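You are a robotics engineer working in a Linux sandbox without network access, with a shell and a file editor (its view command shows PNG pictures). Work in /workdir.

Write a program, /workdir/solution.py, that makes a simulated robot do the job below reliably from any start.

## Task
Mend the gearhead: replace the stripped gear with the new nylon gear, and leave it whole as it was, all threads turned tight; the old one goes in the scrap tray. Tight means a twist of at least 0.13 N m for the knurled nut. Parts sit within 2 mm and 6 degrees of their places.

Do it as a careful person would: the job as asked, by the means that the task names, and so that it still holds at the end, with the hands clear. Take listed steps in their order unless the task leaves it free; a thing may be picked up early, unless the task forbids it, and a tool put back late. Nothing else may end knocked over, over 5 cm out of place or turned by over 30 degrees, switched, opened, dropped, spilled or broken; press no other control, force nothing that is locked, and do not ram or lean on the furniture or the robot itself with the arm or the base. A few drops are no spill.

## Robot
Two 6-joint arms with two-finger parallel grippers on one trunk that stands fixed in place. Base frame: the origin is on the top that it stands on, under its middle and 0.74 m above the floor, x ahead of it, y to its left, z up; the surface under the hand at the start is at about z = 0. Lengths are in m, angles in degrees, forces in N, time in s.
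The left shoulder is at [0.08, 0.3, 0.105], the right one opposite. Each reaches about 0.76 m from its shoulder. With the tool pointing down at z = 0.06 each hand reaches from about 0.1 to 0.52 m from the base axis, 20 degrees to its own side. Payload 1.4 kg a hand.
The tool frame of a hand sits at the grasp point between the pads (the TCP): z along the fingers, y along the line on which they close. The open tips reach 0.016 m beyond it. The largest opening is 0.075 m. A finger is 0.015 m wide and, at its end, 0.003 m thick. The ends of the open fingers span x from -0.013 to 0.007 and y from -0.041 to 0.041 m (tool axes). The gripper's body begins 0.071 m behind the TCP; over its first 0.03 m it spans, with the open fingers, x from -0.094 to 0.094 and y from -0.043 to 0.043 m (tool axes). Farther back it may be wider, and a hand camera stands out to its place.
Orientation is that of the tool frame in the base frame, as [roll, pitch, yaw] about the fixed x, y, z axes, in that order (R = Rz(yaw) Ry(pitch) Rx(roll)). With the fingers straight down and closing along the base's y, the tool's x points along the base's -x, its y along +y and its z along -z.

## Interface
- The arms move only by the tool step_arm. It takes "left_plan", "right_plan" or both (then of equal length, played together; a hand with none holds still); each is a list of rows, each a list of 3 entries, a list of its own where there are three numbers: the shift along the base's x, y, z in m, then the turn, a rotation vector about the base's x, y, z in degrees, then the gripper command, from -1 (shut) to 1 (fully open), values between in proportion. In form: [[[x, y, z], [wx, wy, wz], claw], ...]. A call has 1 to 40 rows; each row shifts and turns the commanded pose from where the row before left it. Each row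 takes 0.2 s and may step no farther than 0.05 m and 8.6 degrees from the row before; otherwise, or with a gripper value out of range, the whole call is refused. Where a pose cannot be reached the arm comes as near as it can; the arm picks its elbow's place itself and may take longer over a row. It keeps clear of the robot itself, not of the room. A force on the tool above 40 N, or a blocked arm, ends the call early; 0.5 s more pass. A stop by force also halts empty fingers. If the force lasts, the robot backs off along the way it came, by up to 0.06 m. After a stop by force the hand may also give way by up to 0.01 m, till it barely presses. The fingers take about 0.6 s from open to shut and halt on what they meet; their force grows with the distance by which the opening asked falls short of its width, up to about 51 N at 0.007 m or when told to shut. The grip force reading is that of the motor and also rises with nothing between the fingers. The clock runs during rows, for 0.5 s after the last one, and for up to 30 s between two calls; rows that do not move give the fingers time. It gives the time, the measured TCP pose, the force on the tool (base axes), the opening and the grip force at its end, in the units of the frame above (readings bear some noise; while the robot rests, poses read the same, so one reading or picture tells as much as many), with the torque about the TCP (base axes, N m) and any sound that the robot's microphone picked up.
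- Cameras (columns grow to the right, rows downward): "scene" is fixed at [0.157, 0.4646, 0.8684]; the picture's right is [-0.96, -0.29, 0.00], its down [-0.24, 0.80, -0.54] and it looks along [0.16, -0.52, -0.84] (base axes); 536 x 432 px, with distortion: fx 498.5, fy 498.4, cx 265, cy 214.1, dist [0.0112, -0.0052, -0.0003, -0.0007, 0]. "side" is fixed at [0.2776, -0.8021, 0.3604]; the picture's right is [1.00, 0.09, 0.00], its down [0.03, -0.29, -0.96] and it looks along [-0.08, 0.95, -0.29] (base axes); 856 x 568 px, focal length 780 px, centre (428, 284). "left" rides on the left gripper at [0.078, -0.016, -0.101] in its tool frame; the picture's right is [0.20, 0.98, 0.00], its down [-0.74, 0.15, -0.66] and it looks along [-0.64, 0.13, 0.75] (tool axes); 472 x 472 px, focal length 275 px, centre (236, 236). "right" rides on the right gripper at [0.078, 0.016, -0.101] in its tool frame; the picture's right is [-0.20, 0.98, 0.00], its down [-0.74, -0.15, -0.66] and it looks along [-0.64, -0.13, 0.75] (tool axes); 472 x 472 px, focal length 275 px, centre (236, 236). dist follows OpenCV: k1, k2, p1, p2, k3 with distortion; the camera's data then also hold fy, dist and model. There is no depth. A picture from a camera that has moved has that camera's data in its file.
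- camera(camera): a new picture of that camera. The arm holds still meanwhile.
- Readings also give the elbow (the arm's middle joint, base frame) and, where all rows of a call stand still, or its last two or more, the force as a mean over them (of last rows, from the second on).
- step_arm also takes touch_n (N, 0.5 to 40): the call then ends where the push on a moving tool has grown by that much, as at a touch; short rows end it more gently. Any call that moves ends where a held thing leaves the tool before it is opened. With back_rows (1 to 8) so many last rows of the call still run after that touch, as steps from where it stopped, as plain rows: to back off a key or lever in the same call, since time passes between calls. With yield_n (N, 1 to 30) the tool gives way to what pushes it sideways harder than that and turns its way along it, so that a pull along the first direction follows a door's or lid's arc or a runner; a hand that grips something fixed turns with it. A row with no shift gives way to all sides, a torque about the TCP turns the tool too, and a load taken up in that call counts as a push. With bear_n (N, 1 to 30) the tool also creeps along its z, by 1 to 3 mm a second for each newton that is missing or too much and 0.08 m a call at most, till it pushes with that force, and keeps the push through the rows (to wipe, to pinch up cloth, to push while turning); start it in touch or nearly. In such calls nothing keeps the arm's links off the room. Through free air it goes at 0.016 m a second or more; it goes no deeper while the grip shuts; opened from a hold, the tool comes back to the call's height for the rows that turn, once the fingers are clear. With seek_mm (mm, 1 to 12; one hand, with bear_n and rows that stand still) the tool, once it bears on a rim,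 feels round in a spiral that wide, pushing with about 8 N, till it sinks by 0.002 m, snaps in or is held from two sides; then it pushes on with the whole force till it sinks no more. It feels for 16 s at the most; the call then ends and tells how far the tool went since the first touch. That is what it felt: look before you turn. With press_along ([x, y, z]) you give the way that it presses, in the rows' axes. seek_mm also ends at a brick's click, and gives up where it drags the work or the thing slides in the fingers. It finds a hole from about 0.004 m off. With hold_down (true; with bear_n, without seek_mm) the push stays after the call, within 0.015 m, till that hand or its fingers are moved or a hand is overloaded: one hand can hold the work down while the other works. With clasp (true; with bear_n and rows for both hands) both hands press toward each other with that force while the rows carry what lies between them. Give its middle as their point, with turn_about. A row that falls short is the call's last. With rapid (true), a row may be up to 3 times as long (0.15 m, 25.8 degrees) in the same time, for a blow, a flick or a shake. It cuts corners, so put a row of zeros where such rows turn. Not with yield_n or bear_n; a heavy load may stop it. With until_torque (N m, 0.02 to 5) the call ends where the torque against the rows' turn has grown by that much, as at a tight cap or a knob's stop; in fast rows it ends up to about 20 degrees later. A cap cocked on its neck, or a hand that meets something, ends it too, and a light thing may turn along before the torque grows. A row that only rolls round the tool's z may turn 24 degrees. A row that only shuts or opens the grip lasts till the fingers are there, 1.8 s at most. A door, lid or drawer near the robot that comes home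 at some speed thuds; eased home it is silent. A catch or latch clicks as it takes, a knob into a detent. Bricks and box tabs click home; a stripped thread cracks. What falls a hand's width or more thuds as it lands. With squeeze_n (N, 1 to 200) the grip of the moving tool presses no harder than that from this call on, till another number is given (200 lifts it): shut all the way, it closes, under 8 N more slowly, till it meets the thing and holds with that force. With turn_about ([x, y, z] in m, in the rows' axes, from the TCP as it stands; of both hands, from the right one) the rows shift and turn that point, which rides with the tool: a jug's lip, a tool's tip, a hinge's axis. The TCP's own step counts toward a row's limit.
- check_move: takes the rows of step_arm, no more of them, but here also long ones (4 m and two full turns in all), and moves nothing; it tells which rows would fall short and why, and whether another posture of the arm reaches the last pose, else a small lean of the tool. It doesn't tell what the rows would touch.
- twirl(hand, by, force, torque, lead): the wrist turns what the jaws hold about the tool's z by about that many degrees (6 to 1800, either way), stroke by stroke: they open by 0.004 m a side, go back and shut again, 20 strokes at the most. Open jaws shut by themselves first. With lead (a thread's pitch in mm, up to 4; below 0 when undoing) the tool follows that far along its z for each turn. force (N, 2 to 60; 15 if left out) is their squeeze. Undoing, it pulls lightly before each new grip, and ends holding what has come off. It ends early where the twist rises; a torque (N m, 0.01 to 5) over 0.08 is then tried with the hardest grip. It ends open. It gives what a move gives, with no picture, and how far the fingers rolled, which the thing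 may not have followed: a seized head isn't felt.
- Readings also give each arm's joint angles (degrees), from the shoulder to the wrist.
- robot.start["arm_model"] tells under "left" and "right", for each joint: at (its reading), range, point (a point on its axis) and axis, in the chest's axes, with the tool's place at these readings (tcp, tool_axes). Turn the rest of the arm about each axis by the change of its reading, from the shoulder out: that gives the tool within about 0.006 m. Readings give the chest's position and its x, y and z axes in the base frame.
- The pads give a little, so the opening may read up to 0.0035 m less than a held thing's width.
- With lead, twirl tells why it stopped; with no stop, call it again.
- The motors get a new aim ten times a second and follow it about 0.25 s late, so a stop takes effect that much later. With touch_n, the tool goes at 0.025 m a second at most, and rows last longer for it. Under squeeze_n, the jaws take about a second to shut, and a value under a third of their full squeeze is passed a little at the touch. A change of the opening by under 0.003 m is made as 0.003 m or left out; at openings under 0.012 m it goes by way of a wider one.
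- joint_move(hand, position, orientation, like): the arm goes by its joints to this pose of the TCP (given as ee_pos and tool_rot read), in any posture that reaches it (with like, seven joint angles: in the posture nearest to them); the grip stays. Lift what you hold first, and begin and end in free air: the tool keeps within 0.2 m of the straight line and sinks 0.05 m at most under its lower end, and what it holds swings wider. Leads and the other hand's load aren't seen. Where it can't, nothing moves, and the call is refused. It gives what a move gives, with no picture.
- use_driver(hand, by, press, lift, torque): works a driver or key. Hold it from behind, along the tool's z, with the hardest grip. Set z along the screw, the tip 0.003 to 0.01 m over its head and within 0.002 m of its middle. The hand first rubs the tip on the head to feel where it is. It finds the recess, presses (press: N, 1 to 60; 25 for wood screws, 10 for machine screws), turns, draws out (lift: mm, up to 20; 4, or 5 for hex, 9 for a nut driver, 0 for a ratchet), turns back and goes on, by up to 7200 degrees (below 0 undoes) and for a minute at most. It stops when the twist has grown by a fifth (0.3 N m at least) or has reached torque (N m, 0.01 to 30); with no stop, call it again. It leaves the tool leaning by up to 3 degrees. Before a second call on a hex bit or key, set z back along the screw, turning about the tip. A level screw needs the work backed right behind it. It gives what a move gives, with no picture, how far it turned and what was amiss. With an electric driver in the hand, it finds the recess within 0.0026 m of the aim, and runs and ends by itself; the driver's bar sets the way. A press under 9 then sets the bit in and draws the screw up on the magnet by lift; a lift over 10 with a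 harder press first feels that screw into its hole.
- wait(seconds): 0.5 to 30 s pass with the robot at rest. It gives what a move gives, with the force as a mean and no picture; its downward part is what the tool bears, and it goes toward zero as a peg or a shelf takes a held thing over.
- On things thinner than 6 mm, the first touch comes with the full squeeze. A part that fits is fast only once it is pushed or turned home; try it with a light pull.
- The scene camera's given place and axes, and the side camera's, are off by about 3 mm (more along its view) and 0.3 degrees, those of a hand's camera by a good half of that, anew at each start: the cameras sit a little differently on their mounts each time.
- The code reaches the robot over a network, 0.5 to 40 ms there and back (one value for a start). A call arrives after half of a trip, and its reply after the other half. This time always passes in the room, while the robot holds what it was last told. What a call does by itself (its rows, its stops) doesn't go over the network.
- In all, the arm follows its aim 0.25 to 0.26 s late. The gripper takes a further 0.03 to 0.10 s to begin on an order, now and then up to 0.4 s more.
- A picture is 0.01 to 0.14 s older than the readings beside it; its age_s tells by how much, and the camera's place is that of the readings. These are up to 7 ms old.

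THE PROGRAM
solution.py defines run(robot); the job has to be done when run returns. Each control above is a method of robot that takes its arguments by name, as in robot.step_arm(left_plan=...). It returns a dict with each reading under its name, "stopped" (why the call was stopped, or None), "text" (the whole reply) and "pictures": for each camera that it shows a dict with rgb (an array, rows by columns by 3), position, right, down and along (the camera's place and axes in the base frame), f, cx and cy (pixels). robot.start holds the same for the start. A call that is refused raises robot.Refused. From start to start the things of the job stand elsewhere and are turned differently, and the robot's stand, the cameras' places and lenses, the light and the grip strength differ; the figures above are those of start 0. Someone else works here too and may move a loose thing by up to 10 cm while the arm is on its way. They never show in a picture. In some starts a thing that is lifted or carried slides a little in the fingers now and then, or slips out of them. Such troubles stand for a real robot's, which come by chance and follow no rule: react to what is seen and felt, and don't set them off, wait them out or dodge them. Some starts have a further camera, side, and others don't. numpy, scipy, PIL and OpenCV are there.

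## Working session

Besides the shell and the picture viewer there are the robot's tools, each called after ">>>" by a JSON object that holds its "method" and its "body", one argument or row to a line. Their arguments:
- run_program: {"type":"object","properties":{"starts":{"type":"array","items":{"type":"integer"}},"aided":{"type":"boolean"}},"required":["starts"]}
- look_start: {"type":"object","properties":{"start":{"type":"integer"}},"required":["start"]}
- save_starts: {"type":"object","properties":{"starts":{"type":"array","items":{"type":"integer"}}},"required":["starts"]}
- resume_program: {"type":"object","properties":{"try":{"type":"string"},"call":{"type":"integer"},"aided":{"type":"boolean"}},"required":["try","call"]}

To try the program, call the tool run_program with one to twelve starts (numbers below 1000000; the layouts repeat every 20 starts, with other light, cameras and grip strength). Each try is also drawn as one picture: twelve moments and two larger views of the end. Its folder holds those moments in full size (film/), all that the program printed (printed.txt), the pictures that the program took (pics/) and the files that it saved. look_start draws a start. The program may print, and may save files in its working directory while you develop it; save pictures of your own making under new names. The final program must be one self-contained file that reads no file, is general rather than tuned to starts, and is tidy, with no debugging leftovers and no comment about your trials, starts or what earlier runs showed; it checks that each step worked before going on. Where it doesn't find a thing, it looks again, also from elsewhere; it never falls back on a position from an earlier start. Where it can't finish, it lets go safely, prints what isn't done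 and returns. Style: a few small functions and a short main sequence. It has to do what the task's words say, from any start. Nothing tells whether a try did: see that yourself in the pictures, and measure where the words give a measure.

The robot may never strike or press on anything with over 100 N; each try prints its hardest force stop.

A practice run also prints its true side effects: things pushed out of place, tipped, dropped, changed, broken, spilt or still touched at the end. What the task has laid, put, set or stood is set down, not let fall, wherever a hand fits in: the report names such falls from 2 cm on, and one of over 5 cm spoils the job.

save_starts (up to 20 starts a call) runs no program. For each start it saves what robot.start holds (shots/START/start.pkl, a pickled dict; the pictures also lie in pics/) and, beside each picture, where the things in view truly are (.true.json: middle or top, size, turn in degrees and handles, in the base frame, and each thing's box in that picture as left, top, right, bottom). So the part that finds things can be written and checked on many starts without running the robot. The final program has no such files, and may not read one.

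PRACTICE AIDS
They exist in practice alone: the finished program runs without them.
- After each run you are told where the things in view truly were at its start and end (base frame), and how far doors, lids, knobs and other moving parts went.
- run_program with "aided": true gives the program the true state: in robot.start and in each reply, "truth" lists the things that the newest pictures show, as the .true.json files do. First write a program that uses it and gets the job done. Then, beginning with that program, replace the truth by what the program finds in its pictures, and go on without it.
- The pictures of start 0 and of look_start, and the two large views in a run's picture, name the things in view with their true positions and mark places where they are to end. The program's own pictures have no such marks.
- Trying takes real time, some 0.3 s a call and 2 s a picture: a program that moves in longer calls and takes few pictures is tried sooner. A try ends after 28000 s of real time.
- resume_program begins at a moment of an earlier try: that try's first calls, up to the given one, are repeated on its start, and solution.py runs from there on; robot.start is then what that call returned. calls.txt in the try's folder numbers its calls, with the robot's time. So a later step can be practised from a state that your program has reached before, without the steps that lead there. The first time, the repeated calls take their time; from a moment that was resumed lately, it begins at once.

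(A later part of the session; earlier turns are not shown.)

```bash
cd /workdir/dev; cat c2_arm.py
```

```text
# ---------------------------------------------------------------- the arms

OPEN = 75 * MM
TIP = 16 * MM
TRAVEL = 0.125
FINGER = np.array([(6.31, 16.92, -34.01), (6.14, 7.54, -11.16), (6.09, 2.64, 16.28),
                   (5.18, 0.12, 16.40), (-6.34, -0.07, 15.44), (-33.6, 0.97, -15.68)]) * MM
JOINTS = [0, 1, 3, 4, 5, 6]
PITCH, ROLL = 3, 5
PLAY = np.array([0.11, 0, 0, 0.12, 0.1, 0.05]) * DEG
STILL = "still"


class Chain:
    """The arm's geometry as its motors read it."""

    def __init__(self, start, side):
        model, chest = start["arm_model"][side], np.array(start["chest position"])
        self.zero = np.array(model["at"])[JOINTS] * DEG
        self.limits = np.array(model["range"])[JOINTS] * DEG
        self.points = np.array(model["point"])[JOINTS] + chest
        self.axes = np.array(model["axis"])[JOINTS]
        self.tool = pose(model["tcp"] + chest, Rotation.from_matrix(np.transpose(model["tool_axes"])).as_matrix())

    def forward(self, angles):
        """The tool's pose and its derivatives by the joints."""
        T, axes, points = np.eye(4), [], []
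        for axis, point, angle in zip(self.axes, self.points, angles - self.zero):
            axes.append(T[:3, :3] @ axis)
            points.append(apply(T, point))
            R = turn(axis * angle)
            T = T @ pose(point - R @ point, R)
        T = T @ self.tool
        return T, np.vstack([np.cross(axes, T[:3, 3] - points).T, np.transpose(axes)])

    def solve(self, T):
        """Joint angles for a tool pose that points about down; None if it is too far off."""
        bearing = np.arctan2(*(T[:3, 3] - self.points[0])[1::-1])
        angles = np.array([0, 15, 105, 60, 90, 0]) * DEG
        angles[[0, ROLL]] = [bearing, wrap(heading(T) - bearing)] * np.sign(self.axes[[0, ROLL], 2])
        for _ in range(40):
            now, J = self.forward(angles)
            miss = gap(T, now)
            if np.abs(miss).max() < 2e-6:
                return angles
            step = np.linalg.solve(J.T @ J + 1e-6 * np.eye(6), J.T @ miss)
            angles = angles + step * min(1, 0.4 / np.abs(step).max())
        return None


class Arm:
    """One arm. It learns from its camera how far its true pose lies from its readings."""

    def __init__(self, robot, side):
        self.robot, self.side, self.reply = robot, side, robot.start
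        self.chain = Chain(robot.start, side)
        self.foot = self.chain.points[0]
        self.aim, self.jaws, self.load = self.reading(), OPEN, None
        self.angles = self.motors()
        # Errors of the six joints, of the arm's foot (shift, turn) and of the tool's place.
        self.error = np.zeros(15)
        self.spread = np.diag(np.repeat([0.015, 0.035, 0.014, 0.01, 0.0005], 3) ** 2)
        self.looked_at, self.fixes = self.angles, 0
        self.mount = inverse(self.aim) @ View(robot.start["pictures"][side]).pose

    def read(self, name):
        return self.reply[f"{self.side}_{name}"]

    def reading(self):
        return pose(self.read("ee_pos"), Rotation.from_euler("xyz", self.read("tool_rot"), True).as_matrix())

    def motors(self):
        exact = self.chain.solve(self.reading())
        return np.array(self.read("joint angles"))[JOINTS] * DEG if exact is None else exact

    def model(self, angles, error):
        T = self.chain.forward(angles + error[:6])[0] @ pose(error[12:])
        return nudge(pose(self.foot), error[6:12]) @ pose(-self.foot) @ T

    def pose(self):
        """Where the tool truly is."""
        return self.model(self.angles, self.error)

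    def lag(self):
        """The step from the tool to where it is told to be."""
        return gap(self.aim, self.reading())

    def bearing(self, place):
        return np.arctan2(place[1] - self.foot[1], place[0] - self.foot[0])

    def roll(self, T):
        return wrap(heading(T) - self.bearing(T[:3, 3]))

    def facing(self, place, roll=0.0):
        return down(place, self.bearing(place) + roll)

    def angles_for(self, T):
        """The joint readings that put the tool truly at T, and the outward lean that this takes."""
        foot = nudge(pose(self.foot), self.error[6:12]) @ pose(-self.foot)
        axis, lean = turn([0, 0, self.bearing(T[:3, 3])]) @ [0, -1, 0], 0.0
        low, high = (self.chain.limits + [DEG, -DEG]).T
        for _ in range(12):
            angles = self.chain.solve(inverse(foot) @ nudge(T, np.r_[0, 0, 0, axis * lean]) @ pose(-self.error[12:]))
            if angles is not None:
                angles = angles - self.error[:6]
                if angles[PITCH] < high[PITCH]:
                    return (angles, lean) if (low < angles).all() and (angles < high).all() else (None, np.inf)
            lean += 8 * DEG if angles is None else 0.5 * (angles[PITCH] - high[PITCH]) + 0.2 * DEG
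        return None, np.inf

    def lean(self, *poses):
        return max(self.angles_for(T)[1] for T in poses)

    def aim_for(self, T):
        angles = self.angles_for(T)[0]
        if angles is None:
            raise Trouble(f"the {self.side} hand cannot reach {T[:3, 3].round(3)}")
        return self.chain.forward(angles)[0]

    def play(self, rows, **options):
        """Runs rows, each a step of the aim and an opening of the jaws."""
        plan = [[step[:3].tolist(), (step[3:] / DEG).tolist(), float(np.clip(2 * jaws / OPEN - 1, -1, 1))]
                for step, jaws in rows]
        self.reply = self.robot.step_arm(**{f"{self.side}_plan": plan}, **options)
        motors = self.motors()
        self.angles = np.clip(self.angles, motors - PLAY, motors + PLAY)
        for step, self.jaws in rows:
            self.aim = nudge(self.aim, step)
        through = not self.reply["stopped"] and not any("out of reach" in key for key in self.reply)
        if not through:
            self.aim = self.reading()
        if self.load is not None and not self.holds(self.load.kind):
            raise Slipped(f"the {self.load.name} has slipped from the fingers")
        return through

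    def holds(self, kind):
        return abs(self.read("opening") - kind.width) < 4 * MM

    def move(self, *items, pace=0.045, spin=8.3 * DEG, steady=False, **options):
        """Goes through items: true poses, openings of the jaws and STILL. Tells whether it got through.

        With steady, the aim keeps the lead that it now has over the tool.
        """
        rows, last, jaws = [], self.chain.forward(self.angles)[0] if steady else self.aim, self.jaws
        for item in items:
            if isinstance(item, np.ndarray):
                aim = self.aim_for(item)
                whole, last = gap(aim, last), aim
                count = int(max(norm(whole[:3]) / pace, norm(whole[3:]) / spin)) + 1
                rows += [(whole / count, jaws)] * count
            else:
                jaws = jaws if item is STILL else item
                rows.append((np.zeros(6), jaws))
        return all(self.play(rows[first:first + 40], **options) for first in range(0, len(rows), 40))

    def settle(self, T, within=0.7 * MM, tries=4):
        """Creeps onto T against the friction of the joints. Tells whether it was there already."""
        for count in range(tries):
            miss = gap(self.aim_for(T), self.chain.forward(self.angles)[0])
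            if norm(miss[:3] * [1, 1, 0.4]) < within and norm(miss[3:]) < 0.8 * DEG:
                return count == 0
            self.play([(0.75 * np.clip(miss, *np.outer([-1, 1], [0.02] * 3 + [0.06] * 3)), self.jaws)])
        return False

    def way(self, start, end, step=0.04, spin=7 * DEG):
        """Poses from start to end; the wrist rolls the way that its range allows."""
        rolls = [self.roll(start), self.roll(end)]
        tilts = [gap(T, down(T[:3, 3], heading(T))) for T in (start, end)]
        shift, swing = end[:3, 3] - start[:3, 3], wrap(self.bearing(end[:3, 3]) - self.bearing(start[:3, 3]))
        count = int(max(norm(shift) / step, abs(rolls[1] - rolls[0] + swing) / spin)) + 1
        return [nudge(self.facing(start[:3, 3] + s * shift, rolls[0] + s * (rolls[1] - rolls[0])),
                      tilts[0] + s * (tilts[1] - tilts[0])) for s in np.arange(1, count + 1) / count]

    def travel(self, T, jaws=None):
        """Rises, sets the jaws, and goes at a safe height to the pose above T."""
        here = self.pose()
        above = at_height(here, max(TRAVEL, here[2, 3]))
        rise = [*self.way(here, above), STILL if jaws is None else jaws]
        if self.load is not None:
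            return self.move(*rise, *self.way(above, at_height(T, TRAVEL)))
        return self.swing(*rise, *self.way(above, at_height(T, TRAVEL), 0.05, 20 * DEG))

    def swing(self, *items, **options):
        return self.move(*items, pace=0.07, spin=25 * DEG, rapid=True, **options)

    def fingers(self, sign):
        return FINGER * [1, sign, 1] + [0, sign * self.read("opening") / 2, 0]

    def look(self):
        """A picture from the hand, with the gripper masked."""
        view = View(self.robot.camera(camera=self.side)["pictures"][self.side])
        for sign in (-1, 1):
            points = view.project(self.fingers(sign), self.mount)
            flanks = points[[-1, 0]] + 8 * (points[[-1, 0]] - points[[-2, 1]])
            outline = np.int32(np.vstack([points, flanks]))
            cv2.fillPoly(view.blocked, [outline], 1)
            cv2.polylines(view.blocked, [outline], True, 1, 5)
        view.blocked[int(view.project(np.array([0, 0, -0.055]), self.mount)[1]):] = 1
        view.pose = self.pose() @ self.mount
        return view

    def find_mount(self):
        """Measures the camera's place on the hand from the open fingers."""
        view = View(self.robot.camera(camera=self.side)["pictures"][self.side])
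        outline = np.concatenate([path(self.fingers(sign), 1.5 * MM) for sign in (-1, 1)])
        shift = view.best_shift(view.project(outline, self.mount), 12)
        guess = np.r_[-self.mount[:3, :2] @ (shift / view.focal) * 0.13, 0, 0, 0]
        fit = Fit(view, lambda x: view.project(outline, nudge(self.mount, x)), lambda x: True,
                  doubt(3, 0.12), (6, 4, 3, 2, 1.5, 1.5), guess)
        note("mount", view, fit)
        if fit.share > 0.7:
            self.mount = nudge(self.mount, fit.x)
        return fit.share > 0.7

    def locate(self, view, frame, shape):
        """Corrects the arm's errors from a picture of a known shape that stands at frame."""
        angles = self.angles
        travel = np.minimum(np.abs(angles - self.looked_at) / (10 * DEG), 1)
        drift = (0.3 + travel) * [0.08, 0.06, 0.06, 0.12, 0.12, 0.2] * DEG
        spread = self.spread + np.diag(np.r_[drift, np.zeros(9)] ** 2)
        camera = self.model(angles, self.error) @ self.mount
        H = slopes(lambda d: gap(self.model(angles, self.error + d) @ self.mount, camera), 15)
        prior, points = H @ spread @ H.T, apply(frame, shape.pairs)

        def draw(x):
            return view.project(points, nudge(camera, x))

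        def shown(x):
            return shape.shown(apply(inverse(frame), camera[:3, 3] + x[:3]))

        fits = [Fit(view, draw, shown, prior, spans) for spans in ((3, 2, 1.5, 1.5), (7, 5, 3, 2, 1.5, 1.5))]
        if prior[3, 3] > DEG ** 2:
            for roll in np.arange(-6, 7, 2) * DEG:
                guess = np.r_[0, 0, 0, camera[:3, 2] * roll]
                pairs = draw(guess)
                shift = view.best_shift(pairs[shown(guess) & view.free(pairs[:, 0])], 56) / view.focal
                guess[3:] += 0.85 * camera[:3, :3] @ [shift[1], -shift[0], 0]
                fits.append(Fit(view, draw, shown, prior, (10, 8, 6, 4, 3, 2, 1.5, 1.5), guess))
        fit = max(fits, key=lambda fit: fit.count * fit.share)
        note("locate", view, fit)
        if fit.share < 0.6 or fit.count < 40:
            return False
        gain = spread @ H.T @ np.linalg.inv(prior)
        self.error = self.error + gain @ fit.x
        for _ in range(3):
            self.error += gain @ gap(nudge(camera, fit.x), self.model(angles, self.error) @ self.mount)
        self.spread = spread - gain @ (prior - fit.spread) @ gain.T
        self.looked_at, self.fixes = angles, self.fixes + 1
        return True
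```

```bash
cd /workdir/dev; cat c3_model.py c4_bench.py
```

```text
# ---------------------------------------------------------------- the things
# The gearhead's frame lies on the bench under the middle of its cover, the output shaft toward -y.
# A part's frame lies in the middle of its underside.

AXIS = np.zeros(2)
STUDS = [np.array([x * 19.5, y * 59]) * MM for y in (-1, 1) for x in (-1, 1)]
SHAFT, MIDDLE, INPUT = np.array([[0, -29.8], [0, 0.6], [0, 29.6]]) * MM
BASE_TOP, COVER_TOP = 24 * MM, 53 * MM
FIXTURE = [block(AXIS, 0.0445, 0.1047, 0, 0.009), block(AXIS, 0.0175, 0.092, 0, 0.022),
           block(AXIS, 0.029, 0.068, 0, 0.066), block(SHAFT, 0.005, 0.005, 0, 0.077)]
PINION = 12
ANY_WAY = np.arange(0, 360, 15) * DEG


class Kind:
    """What a thing looks like and how it is held.

    rim is the border of its patch of colour, and turns are the yaws in which its edges look different.
    The fingers shut to width with the tool at hold from the thing's frame, heading toward one of grips.
    It is free of its pins when it has risen by entry.
    """

    def __init__(self, edges, rim, colour, turns=(0,), width=0.0, hold=(0, 0, 0), grips=ANY_WAY, entry=0.0, teeth=0):
        self.shape, self.rim, self.colour, self.turns = Shape(edges), rim, colour, turns
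        self.width, self.hold, self.grips, self.entry, self.teeth = width, hold, grips, entry, teeth
        reach = np.linalg.norm(rim[:, 0, :2], axis=1)
        self.round = np.ptp(reach) < MM
        self.margin = min(0.25 * reach.min(), 6 * MM)
        self.yaws = [0] if self.round else np.arange(0, 180, 5) * DEG
        self.hull = np.vstack([self.shape.pairs[:, 0], rim[:, 0], rim[:, 0] * [1, 1, 0]])

    def held(self, grip):
        """The thing's pose in the tool's frame."""
        return inverse(spun(grip) @ down(self.hold, 0))


class Part:
    """A thing of the job: fitted at its seat, loose at its pose, or held at hold in a hand."""

    def __init__(self, name, kind, seat=None, fitted=True):
        self.name, self.kind, self.seat, self.fitted = name, kind, seat, fitted
        self.pose, self.hold = seat if fitted else None, None

    def hull(self):
        return apply(self.pose, self.kind.hull)


def cover_edges(z):
    edges = [rectangle(-0.0121, 0.0121, -0.0081, 0.0422, z + 0.0002)]
    for s in (-1, 1):
        edges += [line((s * 0.029, -0.046, z), (s * 0.029, 0.046, z)),
                  line((-0.009, s * 0.068, z), (0.009, s * 0.068, z))]
    return edges


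def nut_edges(centre, z):
    return [ring(centre, 0.0092, z + 0.013, 27), ring(centre, 0.003, z + 0.013, 10)]


def cluster(colour, height):
    """A gear wheel with a pinion on top."""
    return Kind([teeth(26, 0.0057), teeth(PINION, height), ring(AXIS, 0.003, height, 10)],
                ring(AXIS, 0.0195, 0.006, 20), colour, np.arange(-90, 90, 2) * DEG, 0.0195, (0, 0, 0.023),
                np.arange(15, 360, 30) * DEG, 0.016, 26)


NUT = Kind(nut_edges(AXIS, 0), ring(AXIS, 0.0092, 0.013), "other", width=0.0175, hold=(0, 0, 0.0215), entry=0.006)
COVER = Kind(cover_edges(0.029) + [ring(stud, 0.0035, 0.029, 10) for stud in STUDS],
             rectangle(-0.029, 0.029, -0.068, 0.068, 0.029, 0.012), "blue",
             np.add.outer([0, 180], np.arange(-4, 5, 2)).ravel() * DEG, 0.057, (-0.018, 0, 0.028),
             np.array([90, -90]) * DEG, 0.035)
NEW_GEAR, OLD_GEAR, BRASS_GEAR = cluster("pale", 0.0148), cluster("dark", 0.0148), cluster("other", 0.0128)
OUTPUT_GEAR = Kind([apply(spun(np.pi / 28), teeth(28, 0.0207)), ring(AXIS, 0.0038, 0.052, 10)],
                   ring(AXIS, 0.021, 0.021, 20), "other", np.arange(-6, 7, 2) * DEG, 0.0075, (0, 0, 0.042),
                   entry=0.017, teeth=28)
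TRAY = Kind([rectangle(-0.065, 0.065, -0.05, 0.05, 0.035)], rectangle(-0.065, 0.065, -0.05, 0.05, 0.035, 0.012), "red")


def gearhead_shape(eye, nuts, covered, geared):
    """The gearhead's edges with these nuts on, with or without its cover and its output gear."""
    edges = [rectangle(-0.0445, 0.0445, -0.1047, 0.1047, 0.0053)]
    blocks = [block(AXIS, 0.0282, 0.067, 0, (COVER_TOP if covered else BASE_TOP) - 0.0005),
              block(AXIS, 0.016, 0.091, 0, 0.017)]
    for s in (-1, 1):
        edges.append(path([(-0.0174, s * 0.07, 0.0177), (-0.0174, s * 0.0916, 0.0177),
                           (0.0174, s * 0.0916, 0.0177), (0.0174, s * 0.07, 0.0177)]))
    if covered:
        edges += cover_edges(COVER_TOP)
    else:
        edges += [post(stud, 0.003, 0.027, 0.056, eye) for stud in STUDS]
        edges += [line((s * 0.0287, -0.058, BASE_TOP), (s * 0.0287, 0.058, BASE_TOP), 4 * MM) for s in (-1, 1)]
        edges += [line((-0.02, s * 0.0675, BASE_TOP), (0.02, s * 0.0675, BASE_TOP)) for s in (-1, 1)]
        edges += [ring(MIDDLE, 0.0023, 0.0473, 10), ring(INPUT, 0.0023, 0.0404, 10)]
        blocks += [block(INPUT, 0.019, 0.019, 0, 0.03), block(MIDDLE, 0.019, 0.019, 0, 0.037)]
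    if geared:
        edges.append(ring(SHAFT, 0.0038, 0.0765, 10))
        blocks += [block(SHAFT, 0.004, 0.004, 0, 0.076), block(SHAFT, 0.02, 0.02, 0, 0.045)]
    else:
        edges.append(ring(SHAFT, 0.005, 0.0244))
    for stud in nuts:
        edges += nut_edges(stud, COVER_TOP)
        blocks.append(block(stud, 0.009, 0.009, 0, 0.065))
    return Shape(edges, blocks)


def find_gearhead(view):
    """The gearhead's frame in a picture of the bench, or None."""
    score, cover = view.search(COVER, np.array([0.3, 0, BASE_TOP]), 0.3)
    if score < 0.3:
        return None
    guesses = np.array([at_height(cover, 0) @ level((x * MM, y * MM, 0), flip)
                        for flip in (0, np.pi) for x in (-3, 3) for y in range(-18, 19, 6)])
    fit = view.measure(gearhead_shape(None, STUDS, True, True), guesses, doubt([10, 10, 0.01], [0.01, 0.01, 5]),
                       len(guesses), (4, 3, 2, 1.5, 1.5))
    note("gearhead", view, fit, score)
    return level(fit.pose[:3, 3], heading(fit.pose)) if fit.share > 0.68 and fit.count > 80 else None


# ---------------------------------------------------------------- the bench

CELL = 4 * MM


def hand_points(jaws):
    """Points on the outside of the fingers, of the gripper's body and of its camera, in the tool frame."""
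    fingers = [(x, side * (jaws / 2 + thick), TIP - rise) for rise in np.arange(0, 0.09, 0.008) for side in (-1, 1)
               for x, thick in ((0.007, 0.003 + 0.3 * rise), (-rise / 2, 0.003 + 0.2 * rise), (-0.007 - rise, 0.003))]
    body = [(x, y, -0.071) for x in np.arange(-0.1, 0.11, 0.02) for y in (-0.045, 0, 0.045)]
    return np.array(fingers + body)


class Bench:
    """A map of where the mat is bare."""

    def __init__(self):
        self.corner = np.array([-0.1, -0.6])
        self.places = np.stack(np.meshgrid(np.arange(200), np.arange(300), [0]), -1)[:, :, 0] * CELL
        self.places[..., :2] += self.corner
        self.bare = np.zeros(self.places.shape[:2], bool)

    def cells(self, points):
        index = ((points[..., :2] - self.corner) / CELL).round().astype(np.int32)
        return np.clip(index, 0, np.array(self.bare.shape[::-1]) - 1)

    def patch(self, points):
        return cv2.fillPoly(np.zeros(self.bare.shape, np.uint8), [cv2.convexHull(self.cells(points))], 1) > 0

    def see(self, view):
        """Takes in a picture, and gives the cells where it shows something other than mat."""
        other, blocked = np.moveaxis(sample(np.dstack([view.mask("other"), view.blocked]), view.project(self.places)), 2, 0)
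        shown = (blocked < 0.1) & (np.linalg.norm(self.places - view.pose[:3, 3], axis=2) < 2.2 * view.pose[2, 3])
        self.bare |= shown & (other < 0.5)
        return shown & (other >= 0.5)

    def heights(self, hulls, skip=None):
        """How high things stand; what is not known may rise steeply from its edge."""
        known = np.zeros(self.bare.shape, np.float32)
        for hull in hulls:
            known = np.maximum(known, self.patch(hull) * np.float32(hull[:, 2].max()))
        near = known > 0 if skip is None else (known > 0) | self.patch(skip)
        unknown = ~self.bare & (cv2.dilate(np.uint8(near), np.ones((5, 5))) == 0)
        depth = cv2.distanceTransform(np.uint8(unknown), cv2.DIST_L2, 3) * CELL
        return np.maximum(known, np.minimum(3 * depth, 0.02 + 1.4 * depth))

    def room(self, heights, T, jaws):
        """How far the hand at T stays above what stands round it."""
        points = apply(T, hand_points(jaws))
        below = cv2.dilate(heights, np.ones((3, 3)))[tuple(self.cells(points).T[::-1])]
        return np.where(below > 0, points[:, 2] - below, 1).min()

    def spots(self, heights, kind, yaw, near):
        """Poses in which a thing has bare mat all round it, the nearest first."""
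        rim = self.cells(apply(level(np.r_[self.corner + 25 * CELL, 0], yaw), kind.rim[:, 0]))
        taken = cv2.dilate(np.uint8(heights > 0), cv2.fillPoly(np.zeros((51, 51), np.uint8), [rim], 1))
        places = self.places[::2, ::2][cv2.distanceTransform(1 - taken, cv2.DIST_L2, 3)[::2, ::2] * CELL > 0.026]
        return [level(place, yaw) for place in places[np.argsort(np.linalg.norm(places - near, axis=1))]]
```

```bash
cd /workdir/dev; cat c5_job.py; cat devtools.py; cat build.sh show.sh
```

```text
# ---------------------------------------------------------------- the job

MAST = block(AXIS, 0.04, 0.04, 0, 1)
SPAN = 116 * DEG
LEAD = 1 * MM / (2 * np.pi)
SLACK = 10 * MM
TIGHT = 2.1 * DEG


def steps(reach, step):
    return np.arange(-int(reach / step), int(reach / step) + 1) * step


class Job:
    def __init__(self, robot):
        self.robot, self.bench, self.frame = robot, Bench(), None
        self.arms = [Arm(robot, side) for side in ("right", "left")]
        self.resting = set()

    # ------------------------------------------------------------ looking

    def rest(self, arm):
        if arm not in self.resting:
            arm.travel(arm.facing(arm.foot + [0.2, 0.1 * arm.foot[1], 0]))
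            self.resting.add(arm)

    def use(self, arm):
        for other in self.arms:
            if other is not arm:
                self.rest(other)
        self.resting.discard(arm)
        return arm

    def overviews(self):
        for arm in self.arms:
            self.rest(arm)
        for name in ("scene", "side"):
            if name in self.robot.start["pictures"]:
                yield View(self.robot.camera(camera=name)["pictures"][name])

    def lay_out(self):
        def seat(centre, z):
            return self.frame @ pose([*centre, z])

        self.nuts = [Part("nut", NUT, seat(stud, COVER_TOP)) for stud in STUDS]
        self.cover = Part("cover", COVER, seat(AXIS, BASE_TOP))
        self.output = Part("output gear", OUTPUT_GEAR, seat(SHAFT, 0.0245))
        self.old_gear = Part("stripped gear", OLD_GEAR, seat(MIDDLE, 0.0315))
        self.new_gear = Part("new gear", NEW_GEAR, seat(MIDDLE, 0.0315), False)
        self.brass = Part("brass gear", BRASS_GEAR, seat(INPUT, 0.0245))
        self.tray = Part("scrap tray", TRAY, None, False)
        self.parts = [*self.nuts, self.cover, self.output, self.old_gear, self.new_gear, self.brass, self.tray]

    def survey(self):
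        """Finds the gearhead, and lays out its parts."""
        views = [View(self.robot.start["pictures"]["scene"]), *self.overviews()]
        for arm in self.arms:
            arm.find_mount()
        frames = (find_gearhead(view) for view in views)
        self.frame = next((frame for frame in frames if frame is not None), None)
        if self.frame is None:
            raise Trouble("the gearhead is not in sight")
        for view in views[:2]:
            self.bench.see(view)
        self.lay_out()
        for part in self.new_gear, self.tray:
            score, found = max((self.search(view, part, self.frame, 0.42) for view in views), key=lambda pair: pair[0])
            part.pose = found if score > 0.7 else None

    def hulls(self, skip=None):
        """The things on the bench whose places are known."""
        loose = [part for part in self.parts if part.pose is not None and not part.fitted and part is not skip]
        return [apply(self.frame, corners(box)) for box in FIXTURE] + [part.hull() for part in loose]

    def heights(self, part):
        return self.bench.heights(self.hulls(part) + [corners(MAST)], None if part.pose is None else part.hull())

    def search(self, view, part, near, reach):
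        return view.without(self.hulls(part)).search(part.kind, near[:3, 3] * [1, 1, 0], reach)

    def sight(self, arm):
        """Looks with a hand, and measures what it holds and where it is. Tells whether the gearhead showed."""
        view = arm.look()
        if arm.load is not None:
            self.check_hold(arm, view)
            view = view.without([apply(view.pose @ inverse(arm.mount) @ arm.load.hold, arm.load.kind.hull)])
        nuts = [stud for stud, nut in zip(STUDS, self.nuts) if nut.fitted]
        shape = gearhead_shape(apply(inverse(self.frame), view.pose[:3, 3]), nuts, self.cover.fitted, self.output.fitted)
        located = arm.locate(view, self.frame, shape)
        view.pose, self.view = arm.pose() @ arm.mount, view
        self.taken = self.bench.see(view) if arm.fixes else np.zeros_like(self.bench.bare)
        note("at", apply(inverse(self.frame), arm.pose()[:3, 3]) * 1000)
        return located

    def check_hold(self, arm, view):
        """Measures how the held part sits in the fingers."""
        part, view = arm.load, view.without([])
        view.pose = arm.mount
        for reach in 0.002, 0.008:
            turns = [yaw for yaw in part.kind.turns if abs(yaw) < 9 * DEG]
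            guesses = variants(part.hold, (steps(reach, 0.6 * MM), [0], steps(reach, 2 * MM)), turns)
            fit = view.measure(part.kind.shape, guesses, doubt([2, 0.5, 1.5], [0.7, 2, 2 * (len(turns) > 1) + 0.01]))
            note("hold", view, fit, fit.pose[:3, 3] * 1000, fit.pose[:2, 2] / DEG)
            if fit.share > 0.65 and fit.count > 12:
                part.hold = fit.pose
                return True
        return False

    def measure(self, part, near, reach):
        """Looks for the edges of a part that stands about at near in the newest picture."""
        kind, grid = part.kind, steps(reach, 0.7 * MM if part.kind.round else 1.5 * MM)
        fit = self.view.measure(kind.shape, variants(near, (grid, grid, [0]), kind.turns),
                                doubt([2, 2, 0.7], [0.3, 0.3, 2 * (len(kind.turns) > 1) + 0.01]))
        note(part.name, self.view, fit, fit.pose[:3, 3] * 1000, heading(fit.pose) / DEG)
        if fit.share > 0.65 and fit.count > 0.35 * len(kind.shape.pairs):
            return level(fit.pose[:3, 3], heading(fit.pose))
        return None

    def spot(self, part):
        """Looks for a loose part in the newest picture, near where it was. Tells whether it showed."""
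        for reach in 0.015, 0.13:
            score, found = self.search(self.view, part, part.pose, reach)
            note("search", (part.name, reach, score))
            if score > 0.55:
                found = self.measure(part, found @ spun(heading(part.pose) * part.kind.round), 0.003)
                if found is not None:
                    part.pose = found
                    return True
        return False

    def hunt(self, part):
        """Gives the likely poses of a lost part, from more and more pictures."""
        near = self.frame if part.pose is None else part.pose
        stands = [(arm, arm.facing(apply(level(arm.foot, bearing * np.sign(arm.foot[1])), [radius, 0, 0]), roll))
                  for arm in self.arms for bearing in np.array([-70, -35, 0, 35]) * DEG
                  for radius, roll in ((0.37, 0), (0.25, 1.2), (0.25, -1.2))]

        def views():
            yield from self.overviews()
            for arm, stand in sorted(stands, key=lambda pair: norm((pair[1] - near)[:2, 3])):
                self.use(arm).travel(stand, OPEN)
                self.sight(arm)
                yield self.view

        for view in views():
            score, found = self.search(view, part, near, 0.3)
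            note("hunt", (part.name, score))
            if score > 0.65:
                yield found
        raise Trouble(f"the {part.name} is not to be found")

    # ------------------------------------------------------------ carrying

    def grasp(self, arm, part, T, holds=None):
        """The best tool pose for a part that stands on the bench at T, with its cost."""
        heights, best = self.heights(part), (np.inf, None)
        for hold in holds or [part.kind.held(grip) for grip in part.kind.grips]:
            tool = T @ inverse(hold)
            tight = max(0, 0.01 - self.bench.room(heights, tool, part.kind.width + SLACK + 4 * MM))
            cost = tight / (2 * MM) + 0.2 * abs(arm.roll(tool))
            if cost < best[0]:
                best = min(best, (cost + arm.lean(raised(tool, 0.02)) / (2 * DEG), tool), key=lambda pair: pair[0])
        return best

    def take(self, arm, part, tool):
        """Comes down round a part and shuts the fingers. Tells whether it is held."""
        arm.move(raised(tool, 0.004), pace=0.012)
        arm.settle(tool, MM, 3)
        hold = inverse(arm.pose()) @ part.pose
        arm.move(0.0, STILL)
        if not arm.holds(part.kind):
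            return False
        hold[1, 3] = 0
        arm.load, part.hold, part.pose, part.fitted = part, hold, None, False
        return True

    def release(self, arm):
        """Eases the arm and opens the fingers; the part stays where it stands."""
        part, arm.load = arm.load, None
        T = arm.pose() @ part.hold
        part.pose = level(T[:3, 3] * [1, 1, 0], heading(T))
        arm.play([(-arm.lag() * [0.7, 0.7, 0.4, 0.7, 0.7, 0.7], 0.0)])
        arm.move(min(OPEN, part.kind.width + SLACK))

    def set_down(self, arm, tool):
        """Lowers the held part till it stands, and lets go."""
        arm.move(raised(tool, 0.012), pace=0.03)
        arm.move(raised(tool, -0.004), STILL, pace=0.006, steady=True)
        note("set down", (arm.pose()[2, 3] - tool[2, 3]) * 1000)
        self.release(arm)

    def turned_holds(self, part):
        return [part.hold @ spun(yaw) for yaw in (ANY_WAY if part.kind.round else (0, np.pi))]

    def park(self, arm, taker=None):
        """Stands the held part on bare mat near the gearhead, where the taker's hand can have it, too."""
        part = arm.load
        for _ in range(3):
            spots = self.bench.spots(self.heights(part), part.kind, heading(self.frame), self.frame[:3, 3])
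            spots = [spot for spot in spots
                     if all(0.19 < norm((spot[:3, 3] - hand.foot)[:2]) < 0.39 for hand in (arm, taker or arm))]
            for spot in spots[:100]:
                cost, tool = self.grasp(arm, part, spot, self.turned_holds(part))
                if cost < 1 and (taker is None or self.grasp(taker, part, spot)[0] < 1):
                    break
            else:
                break
            arm.travel(tool)
            self.sight(arm)
            patch = self.bench.patch(apply(spot, part.kind.hull))
            note("spot", (spot[:3, 3] * 1000, cost, (patch & self.taken).sum(), patch.sum()))
            if (patch & self.taken).sum() < 0.3 * patch.sum():
                return self.set_down(arm, self.grasp(arm, part, spot, self.turned_holds(part))[1])
            self.bench.bare &= ~self.taken
        raise Trouble(f"there is no room for the {part.name}")

    def pick(self, arm, part):
        """Tries once to pick up a loose part: True if it is held, False if it was elsewhere, None if it didn't show."""
        tool = self.grasp(arm, part, part.pose)[1]
        self.use(arm).travel(tool, min(OPEN, part.kind.width + 2 * SLACK))
        for rise in 0.03, None:
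            self.sight(arm)
            if not self.spot(part):
                return None
            last, (cost, tool) = tool, self.grasp(arm, part, part.pose)
            if tool is None or norm(gap(tool, last)[:2]) > (0.02 if rise else 0.006):
                return False
            arm.move(*arm.way(arm.pose(), raised(tool, rise or 0.02)), min(OPEN, part.kind.width + SLACK + 4 * MM))
        return self.take(arm, part, tool)

    def fetch(self, arm, part):
        """Gets a loose part into this hand from wherever it is; the other hand brings it nearer if need be."""
        guesses, shown = self.hunt(part), None if part.pose is None else True
        for _ in range(12):
            if shown is None:
                part.pose = next(guesses)
            costs = {hand: self.grasp(hand, part, part.pose)[0] for hand in self.arms}
            hand = arm if costs[arm] < min(costs.values()) + 1.5 else min(costs, key=costs.get)
            shown = self.pick(hand, part) if costs[hand] < np.inf else None
            if shown and hand is arm and part.hold[2, 2] < -np.cos(3 * DEG):
                return
            if shown:
                self.park(hand, arm)
        raise Trouble(f"the {part.name} cannot be picked up")

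    # ------------------------------------------------------------ the gearhead

    def along(self, arm, part, holds):
        """Of some ways to hold a part at its seat, the one with the camera looking along the gearhead."""
        def cost(hold):
            tool = part.seat @ inverse(hold)
            return 2 * abs(wrap(heading(tool) - heading(self.frame) - np.pi / 2, np.pi)) + abs(arm.roll(tool))

        return min(holds, key=cost)

    def arm_for(self, part):
        def cost(arm):
            tool = part.seat @ inverse(self.along(arm, part, [part.kind.held(grip) for grip in part.kind.grips]))
            return arm.lean(raised(tool, part.kind.entry + 0.006)) / DEG + (arm.side == "left")

        return min(self.arms, key=cost)

    def get_bearings(self, arm, place):
        """Lets a hand that has hardly seen the gearhead look at it from several sides."""
        for roll in (0, 80 * DEG, -80 * DEG) if arm.fixes < 3 else ():
            arm.travel(arm.facing(place, roll))
            self.sight(arm)

    def lift_out(self, part):
        """Draws a fitted part straight up off its pins."""
        arm = self.use(self.arm_for(part))
        self.get_bearings(arm, part.seat[:3, 3])
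        tool = part.seat @ inverse(self.along(arm, part, [part.kind.held(grip) for grip in part.kind.grips]))
        arm.travel(tool, min(OPEN, part.kind.width + SLACK + 8 * MM))
        self.sight(arm)
        arm.move(raised(tool, 0.025))
        if not self.sight(arm):
            raise Trouble("the gearhead is not where it was seen")
        if not self.take(arm, part, tool):
            raise Trouble(f"the {part.name} is not in the fingers")
        arm.move(*arm.way(arm.pose(), raised(arm.pose(), part.kind.entry + 0.008), 0.005), steady=True)
        return arm

    def line_up(self, arm, rise):
        """Brings the held part to rest over its seat."""
        part = arm.load
        arm.move(*arm.way(arm.pose(), raised(part.seat, rise + 0.004) @ inverse(part.hold)))
        arm.settle(raised(part.seat, rise) @ inverse(part.hold), 0.5 * MM, 2)
        for _ in range(3):
            self.sight(arm)
            note("miss", gap(arm.pose() @ part.hold, part.seat) * 1000)
            if arm.settle(raised(part.seat, rise) @ inverse(part.hold), 0.45 * MM):
                break
import pickle,time,os,sys,numpy as np,cv2
np.set_printoptions(precision=3,suppress=True,linewidth=200)
T0=time.time(); LOG=[None]; CNT=[0]; QUIET=[False,False]
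def load(run):
    out=[]
    with open('/workdir/runs/%s/trace.pkl'%run,'rb') as f:
        while True:
            try: out.append(pickle.load(f))
            except EOFError: return out
def log(*a):
    if any(QUIET): return
    if LOG[0] is None: LOG[0]=open('log.txt','a',buffering=1)
    print(*a,file=LOG[0])
def note(tag,view=None,fit=None,*more):
    if any(QUIET): return
    if fit is None: return log('  #',tag,*[np.round(v,2) if isinstance(v,(float,np.ndarray)) else v for v in (view if isinstance(view,tuple) else (view,))])
    log('  #',tag,'share %.2f n %d'%(fit.share,fit.count),np.round(fit.x*1000,1),*more)
    im=cv2.resize(view.rgb[...,::-1],None,fx=2,fy=2,interpolation=cv2.INTER_CUBIC).copy()
    for p,s,h in zip(fit.pixels,fit.seen,fit.hit):
        if s: cv2.circle(im,tuple(np.int32(np.clip((p+.5)*16,-1e5,1e5))),8,(0,0,255) if h else (255,0,255),-1,cv2.LINE_AA,3)
    os.makedirs('fits',exist_ok=True); cv2.imwrite('fits/%03d_%s.jpg'%(CNT[0],tag.replace(' ','_')),im[:720])
def brief(t):
    return ' | '.join('%s %s t%s y%s'%(x['name'][:14],(np.array(x['centre'])*1000).round().astype(int).tolist(),x['tilt'],int(x['yaw'])) for x in t if 'centre' in x and x['name'].split()[-1] in('nut','gear','cover'))
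class Spy:
    def __init__(s,r,replay=None):
        s.r=r; s.start=r.start; s.Refused=r.Refused; s.f=open('trace.pkl','wb'); s.tr=None; s.old=[]
        if replay:
            s.old=load(replay[0])[:replay[1]+1]; s.start=s.old.pop(0)[2]; QUIET[0]=True
        pickle.dump(('start',{},s.start),s.f); s.last=s.start
    def __getattr__(s,name):
        def f(**kw):
            t=time.time(); CNT[0]+=1
            if not s.old: QUIET[0]=False
            try:
                if s.old:
                    n,kw0,r=s.old.pop(0)
                    if n!=name: QUIET[0]=False; log('REPLAY MISMATCH',CNT[0],n,name); raise SystemExit('replay mismatch')
                    kw=kw0
                else: r=getattr(s.r,name)(**kw)
            except s.Refused as e: log(CNT[0],name,'REFUSED',e); raise
            s.last=r
            pickle.dump((name,kw,{k:v for k,v in r.items() if k!='text'}),s.f); s.f.flush()
            h=kw.get('hand') or ('left' if 'left_plan' in kw else 'right')
            o={k:(round(v,3) if isinstance(v,float) else v) for k,v in kw.items() if not k.endswith('plan')}
            if name=='camera': log(CNT[0],name,kw['camera'])
            else:
                pl=kw.get(h+'_plan'); d=''
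                if pl: d='n%d d%s w%s g%.1f'%(len(pl),(np.sum([x[0] for x in pl],0)*1000).round(1),np.sum([x[1] for x in pl],0).round(1),(pl[-1][2]+1)*37.5)
                ex=[f'{k}: {v}' for k,v in r.items() if k not in ('text','truth','pictures','stopped','clock') and not k.startswith(('left_','right_','chest')) and 'joints allow' not in k]
                o.pop('rapid',0)
                if 'clock' in r: log(CNT[0],name[:4],h[0],d,o or '','-> t%.0f/%.0f'%(r['clock'],time.time()-T0),(np.array(r[h+'_ee_pos'])*1000).round(1),'F',r.get(h+'_mean force',r[h+'_wrist_force']),'Mz',r[h+'_moment'][2],'o%.1f gf%.0f'%(r[h+'_opening']*1000,r[h+'_finger_force']),r['stopped'] or '',*ex)
                else: log(CNT[0],name,o,*ex)
            if r.get('truth'):
                b=set(brief(r['truth']).split(' | '))
                if s.tr is not None and b-s.tr: log('     truth:',' | '.join(sorted(b-s.tr)))
                s.tr=b
            return r
        return f
def save(name,obj): pickle.dump(obj,open(name+'.pkl','wb'))
ARM=('aim','jaws','error','spread','looked_at','fixes','mount','angles')
def checkpoint(job,name):
    st=dict(call=CNT[0],start=job.robot.start,frame=job.frame,bare=job.bench.bare,resting=[a.side for a in job.resting],
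        arms={a.side:({k:getattr(a,k) for k in ARM},{k:v for k,v in a.reply.items() if k!='pictures'},None if a.load is None else job.parts.index(a.load)) for a in job.arms},
        parts=[(p.name,p.pose,p.fitted,p.hold,p.seat) for p in job.parts])
    pickle.dump(st,open('cp%s.pkl'%name,'wb')); log('=== checkpoint',name,'after call',CNT[0])
def restore(Job,spy,path):
    st=pickle.load(open('/workdir/runs/'+path+'.pkl','rb')); spy.start=st['start']; CNT[0]=st['call']
    job=Job(spy); job.frame=st['frame']; job.bench.bare=st['bare']; job.lay_out()
    for p,(n,ps,f,h,seat) in zip(job.parts,st['parts']):
        assert p.name==n,(p.name,n); p.pose,p.fitted,p.hold=ps,f,h
        if seat is not None: p.seat=seat
    for a in job.arms:
        d,a.reply,l=st['arms'][a.side]; a.__dict__.update(d); a.load=None if l is None else job.parts[l]
        if a.side in st['resting']: job.resting.add(a)
    return job
#!/bin/bash
# build.sh main.py : concatenates the parts with the development hooks
cd /workdir/dev
( echo "import sys; sys.path.insert(0,'/workdir/dev')"; echo "from devtools import *"; cat c[0-9]_*.py; cat "$1" ) > ../solution.py
python3 -m py_compile ../solution.py && rm -rf ../__pycache__
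#!/bin/bash
# show.sh run [from [to]] : compact log
awk -v a=${2:-0} -v b=${3:-99999} '/^[0-9]+ /{n=$1} n>=a&&n<=b' /workdir/runs/$1/log.txt | sed -E 's/knurled //g; s/ +/ /g; s/\[ /[/g; s/stopped in row.*//; s/gearhead //g' | cut -c1-${W:-170}
```

```bash
cd /workdir/dev; sed -n '/def nut_arm/,$p' old/v1/c5_job.py; ls; cat e7.py 2>/dev/null; cat e6.py 2>/dev/null
```

```text
    def nut_arm(self, nut):
        place = apply(nut.seat, [0, 0, NUT.hold + 0.012])
        return min(self.arms, key=lambda arm: norm(place - arm.foot))

    def stroke(self, arm, place, start, end, step=20 * DEG):
        """Tool poses that roll about a nut's axis and follow its thread."""
        count = int(abs(end - start) / step) + 1
        return [arm.facing(place + [0, 0, LEAD * (roll - start)], roll) for roll in np.linspace(start, end, count + 1)[1:]]

    def span(self, arm, place):
        """The wrist's range of roll at a place."""
        return [sign * next((span for span in SPAN - np.arange(0, 60, 4) * DEG
                             if arm.lean(arm.facing(place, sign * span)) < 10 * DEG), 0) for sign in (-1, 1)]

    def unscrew(self, nut):
        arm = self.use(self.nut_arm(nut))
        place = apply(nut.seat, [0, 0, NUT.hold])
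        for roll in (0, 80 * DEG, -80 * DEG) if arm.fixes < 3 else (80 * DEG,):
            arm.travel(arm.facing(place, roll), NUT_JAWS)
            self.sight(arm)
        low, high = self.span(arm, place)
        arm.travel(arm.facing(place, low))
        arm.move(arm.facing(place + [0, 0, 0.025], low))
        if not self.sight(arm)[1]:
            raise Trouble("the gearhead is not where it was seen")
        arm.move(arm.facing(place, low), pace=0.012)
        arm.settle(arm.facing(place, low), 1.2 * MM, 2)
        back = []
        for count in range(14):
            out = self.stroke(arm, place, low, high)
            arm.swing(*back, 0.0, *out, raised(out[-1], 0.008), STILL)
            note("stroke", (count, arm.lag()[:3] * 1000, arm.lag()[5] / DEG))
            if arm.read("opening") < NUT.width - 0.004:
                raise Trouble("the fingers have come off a nut")
            place = place + [0, 0, LEAD * (high - low)]
            if arm.lag()[2] < 0.004 and count > 4:
                break
            back = [out[-1], NUT_JAWS, *self.stroke(arm, place, high, low, 23 * DEG), STILL]
        else:
            raise Trouble("a nut does not come off")
        nut.pose = level(apply(arm.pose(), [0, 0, NUT.hold]))
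        self.take(arm, nut)
        self.park(arm)

    # ------------------------------------------------------------ the cover

    def open_cover(self):
        cover = self.cover
        place = apply(cover.seat, [0, 0, COVER.hold])
        tools = [(arm, down(place, heading(self.frame) + side * np.pi / 2)) for arm in self.arms for side in (-1, 1)]
        arm, tool = min(tools, key=lambda choice: choice[0].lean(raised(choice[1], 0.06)) + 0.01 * norm(place - choice[0].foot))
        self.use(arm).travel(tool, OPEN)
        self.sight(arm)
        arm.move(raised(tool, 0.025))
        self.sight(arm)
        arm.move(tool, pace=0.012)
        arm.settle(tool)
        self.sight(arm)
        arm.move(0.0, STILL)
        self.take(arm, cover)
        for rise in (0.012, 0.03, 0.062):
            arm.move(*arm.way(arm.pose(), raised(tool, rise), 0.006), STILL, STILL)
            self.sight(arm)
        self.park(arm)
S1.pkl
__pycache__
build.sh
c1_geom.py
c2_arm.py
c3_model.py
c4_bench.py
c5_job.py
cal1.py
cal2.py
cal3.py
cal4.py
cal5.py
cal6.py
cal7.py
devtools.py
e1.py
e2.py
e3.py
e4.py
e5.py
e6.py
e7.py
e8.py
ed.py
fake.py
fing.pkl
fits.py
grp.pkl
kin.py
lay.py
lib0.py
mkcp.py
off.py
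old
show.sh
t1.py
t2.py
vis0.py
zoom.py

def run(robot):
    robot=Spy(robot)
    job=restore(Job,robot,'010_start16/cp137')
    try:
        job.park(job.lift_out(job.output))
        arm=job.lift_out(job.old_gear)
        arm.travel(arm.pose()); job.sight(arm)
        for name in('scene','side'): robot.camera(camera=name)
        job.line_up(arm,.019)
        checkpoint(job,'A')
    except Trouble as e:
        print('trouble',e)

def run(robot):
    robot=Spy(robot)
    job=Job(robot)
    try:
        job.survey()
        for nut in job.nuts: job.unscrew(nut)
        job.open_cover()
        for arm in job.arms:
            job.use(arm)
            for y,roll,z in ((0,0,.125),(-.03,-80,.105),(0,80,.105),(.03,-40,.105)):
                T=arm.facing(apply(job.frame,[0,y,z]),roll*DEG)
                if arm.lean(T)>12*DEG: continue
                pass
                if y==0 and roll==0: arm.travel(T,OPEN)
                else: arm.move(*arm.way(arm.pose(),T))
                job.sight(arm)
        for arm in job.arms: job.rest(arm)
        list(job.overviews())
    except Trouble as e:
        print('trouble',e)
```

```bash
cd /workdir/dev; cat fake.py; cat off.py; cat lay.py; ls ../runs; ls ../shots | head -30
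```

```text
"""kinematic stand-in: checks row limits and reach for all layouts"""
import sys,os,copy,time; sys.path.insert(0,'/workdir/dev')
import numpy as np,cv2,lay,devtools,off
from scipy.spatial.transform import Rotation as Ro
os.makedirs('/tmp/off',exist_ok=True); os.chdir('/tmp/off')
src=open('/workdir/solution.py').read(); ims=[]
for s in map(int,sys.argv[1:]) if sys.argv[1:] else range(20):
    ns={}; exec(compile(src,'/workdir/solution.py','exec'),ns); st=lay.start(s); J={}
    ns['Spy']=lambda r,*a:r; ns['note']=lambda *a:None
    oi=ns['Job'].__init__
    def ini(self,r): oi(self,r); J['job']=self
    ns['Job'].__init__=ini
    def loc(self,*a): self.fixes+=1; return True
    ns['Arm'].locate=loc; ns['Arm'].find_mount=lambda s:True
    def sight(self,arm):
        arm.fixes+=1; self.taken=np.zeros_like(self.bench.bare); R.pics+=1
        return None,True
    ns['Job'].sight=sight
    ol=ns['Arm'].lag; cnt=[0]
    def lag(self):
        if sys._getframe(1).f_code.co_name=='unscrew':
            return np.r_[0,0,.008*(sys._getframe(1).f_locals['count']<8),0,0,0]
        return ol(self)
    ns['Arm'].lag=lag
    class R:
        start=st; cur=dict(st); t=0; pics=0; lean=0; track=[]
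        class Refused(Exception): pass
        def camera(s,camera): return st
        def step_arm(s,rapid=False,**kw):
            for side in('left','right'):
                pl=kw.get(side+'_plan')
                if pl is None: continue
                assert 1<=len(pl)<=40
                p=np.array(R.cur[side+'_ee_pos']); M=Ro.from_euler('xyz',R.cur[side+'_tool_rot'],True)
                for d,w,g in pl:
                    k=3 if rapid else 1
                    assert np.linalg.norm(d)<=.05*k and np.linalg.norm(w)<=8.6*k and -1<=g<=1
                    p=p+d; M=Ro.from_rotvec(w,degrees=True)*M; R.t+=.2; R.track.append(p)
                    R.lean=max(R.lean,np.degrees(np.arccos(min(1,-M.as_matrix()[2,2]))))
                R.t+=.5; R.cur=dict(R.cur); R.cur[side+'_ee_pos']=p.tolist(); R.cur[side+'_tool_rot']=M.as_euler('xyz',True).tolist()
                o=(g+1)*.0375
                if o<.005:
                    f=sys._getframe(1); o=.0175
                    while f:
                        if 'cover' in f.f_code.co_name: o=.057
                        f=f.f_back
                R.cur[side+'_opening']=o
            return R.cur
    t=time.time(); print(s,end=' '); ns['run'](R()); job=J['job']
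    print('sim %.0f pics %d lean %.0f cpu %.1f'%(R.t,R.pics,R.lean,time.time()-t))
    H=job.bench.heights(job.hulls()); im=cv2.applyColorMap(np.uint8(np.clip(H/.08,0,1)*255),cv2.COLORMAP_VIRIDIS)
    for c in job.bench.cells(np.array(R.track)): im[c[1],c[0]]=(0,0,255)
    im=cv2.resize(im[40:260,20:170].transpose(1,0,2)[::-1,::-1],None,fx=1.7,fy=1.7,interpolation=cv2.INTER_NEAREST); cv2.putText(im,str(s),(5,20),0,.7,(0,0,0),2); ims.append(np.pad(im,((0,4),(0,4),(0,0))))
off.tile(ims,'/workdir/pics/z1.png')
"""offline replay of a run: gives the module namespace and all views with their final poses"""
import sys,os,pickle,numpy as np,cv2
sys.path.insert(0,'/workdir/dev')
import devtools
class Done(BaseException): pass
def replay(run,src=None):
    tr=devtools.load(run); ns={}
    os.makedirs('/tmp/off',exist_ok=True); os.chdir('/tmp/off')
    exec(compile(open(src or '/workdir/runs/%s/solution.py'%run).read(),'sol','exec'),ns)
    views={}; arms={}
    V=ns['View']; old=V.__init__
    def init(s,*a,**k):
        old(s,*a,**k); views[devtools.CNT[0]]=s
    V.__init__=init
    A=ns['Arm']; olda=A.__init__
    def inita(s,*a,**k):
        olda(s,*a,**k); arms[s.side]=s
    A.__init__=inita
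    class R:
        start=tr[0][2]
        class Refused(Exception): pass
        def __getattr__(s,n): raise Done()
    S=devtools.Spy
    ns['Spy']=lambda r,rep=None:S(r,(run,len(tr)))
    devtools.CNT[0]=0
    try: ns['run'](R())
    except Done: pass
    V.__init__=old; A.__init__=olda
    os.chdir('/workdir')
    return ns,views,arms,tr
def draw(view,pts,crop,k,out=None,col=(0,0,255)):
    x0,y0,x1,y1=crop
    im=cv2.resize(view.rgb[y0:y1,x0:x1,::-1],None,fx=k,fy=k,interpolation=cv2.INTER_CUBIC).copy()
    if pts is not None:
        for p in view.project(np.reshape(pts,(-1,3))):
            cv2.circle(im,tuple(np.int32(np.clip((p-[x0,y0]+.5)*k*8,-1e5,1e5))),10,col,-1,cv2.LINE_AA,3)
    if out: cv2.imwrite(out,im)
    return im
def ortho(view,frame,z,box,k=8):
    "top view of the plane at height z; box in mm x0,x1,y0,y1; x to the right, y up"
    x0,x1,y0,y1=box
    X,Y=np.meshgrid(np.arange(x0,x1,1/k),np.arange(y1,y0,-1/k))
    P=np.stack([X,Y,np.full_like(X,z)],-1)/1000@frame[:3,:3].T+frame[:3,3]
    uv=view.project(P).astype(np.float32)
    im=cv2.remap(view.rgb[...,::-1].copy(),uv[...,0],uv[...,1],cv2.INTER_CUBIC)
    for x in range(-(-x0//10)*10,x1,10):
        cv2.line(im,(int((x-x0)*k),0),(int((x-x0)*k),8),(0,0,255)); cv2.putText(im,str(x),(int((x-x0)*k)-8,20),0,.35,(0,0,255))
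    for y in range(-(-y0//10)*10,y1,10):
        cv2.line(im,(0,int((y1-y)*k)),(8,int((y1-y)*k)),(0,0,255)); cv2.putText(im,str(y),(10,int((y1-y)*k)+4),0,.35,(0,0,255))
    return im
def tile(ims,out,W=1900):
    rows=[];cur=[];w=0
    for z in ims:
        if cur and w+z.shape[1]>W: rows.append(cur);cur=[];w=0
        cur.append(z);w+=z.shape[1]
    rows.append(cur)
    def cat(r):
        h=max(z.shape[0] for z in r); return np.hstack([np.pad(z,((0,h-z.shape[0]),(0,0),(0,0))) for z in r])
    rows=[cat(r) for r in rows]; w=max(r.shape[1] for r in rows)
    cv2.imwrite(out,np.vstack([np.pad(r,((0,0),(0,w-r.shape[1]),(0,0))) for r in rows]))
import pickle,json,glob,numpy as np
def truth(s):
    T={}
    for f in glob.glob(f'/workdir/shots/{s}/pics/*.true.json'):
        j=json.load(open(f)); j=j['things'] if isinstance(j,dict) and 'things' in j else j
        for t in j:
            T[t['name']]=t
    return T
def start(s): return pickle.load(open(f'/workdir/shots/{s}/start.pkl','rb'))
if __name__=='__main__':
    for s in range(20):
        T=truth(s); g=np.array(T['gearhead cover']['centre'][:2]); n=np.array(T['new nylon gear']['centre'][:2]); t=np.array(T['scrap tray']['centre'][:2]); l=T['gearhead leaflet']
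        rr=lambda p:'%.2f/%.2f'%(np.hypot(*(p-[.06,.3])),np.hypot(*(p-[.06,-.3])))
        print(s,'G',g,rr(g),'new',n,'rel',((n-g)*1000).round(),rr(n),'tray',t,int(T['scrap tray']['yaw']),rr(t),'leaf',np.round(np.array(l['centre'][:2])-g,2),int(l['yaw']))
002_start0
003_start7
004_start1
004_start13
004_start16
004_start3
004_start4
004_start6
005_start7
006_start7
007_start7
008_start7
009_start7
010_start16
010_start2
010_start6
010_start7
011_start16
012_start16
0
1
10
11
12
13
14
15
16
17
18
19
2
3
4
5
6
7
8
9
```

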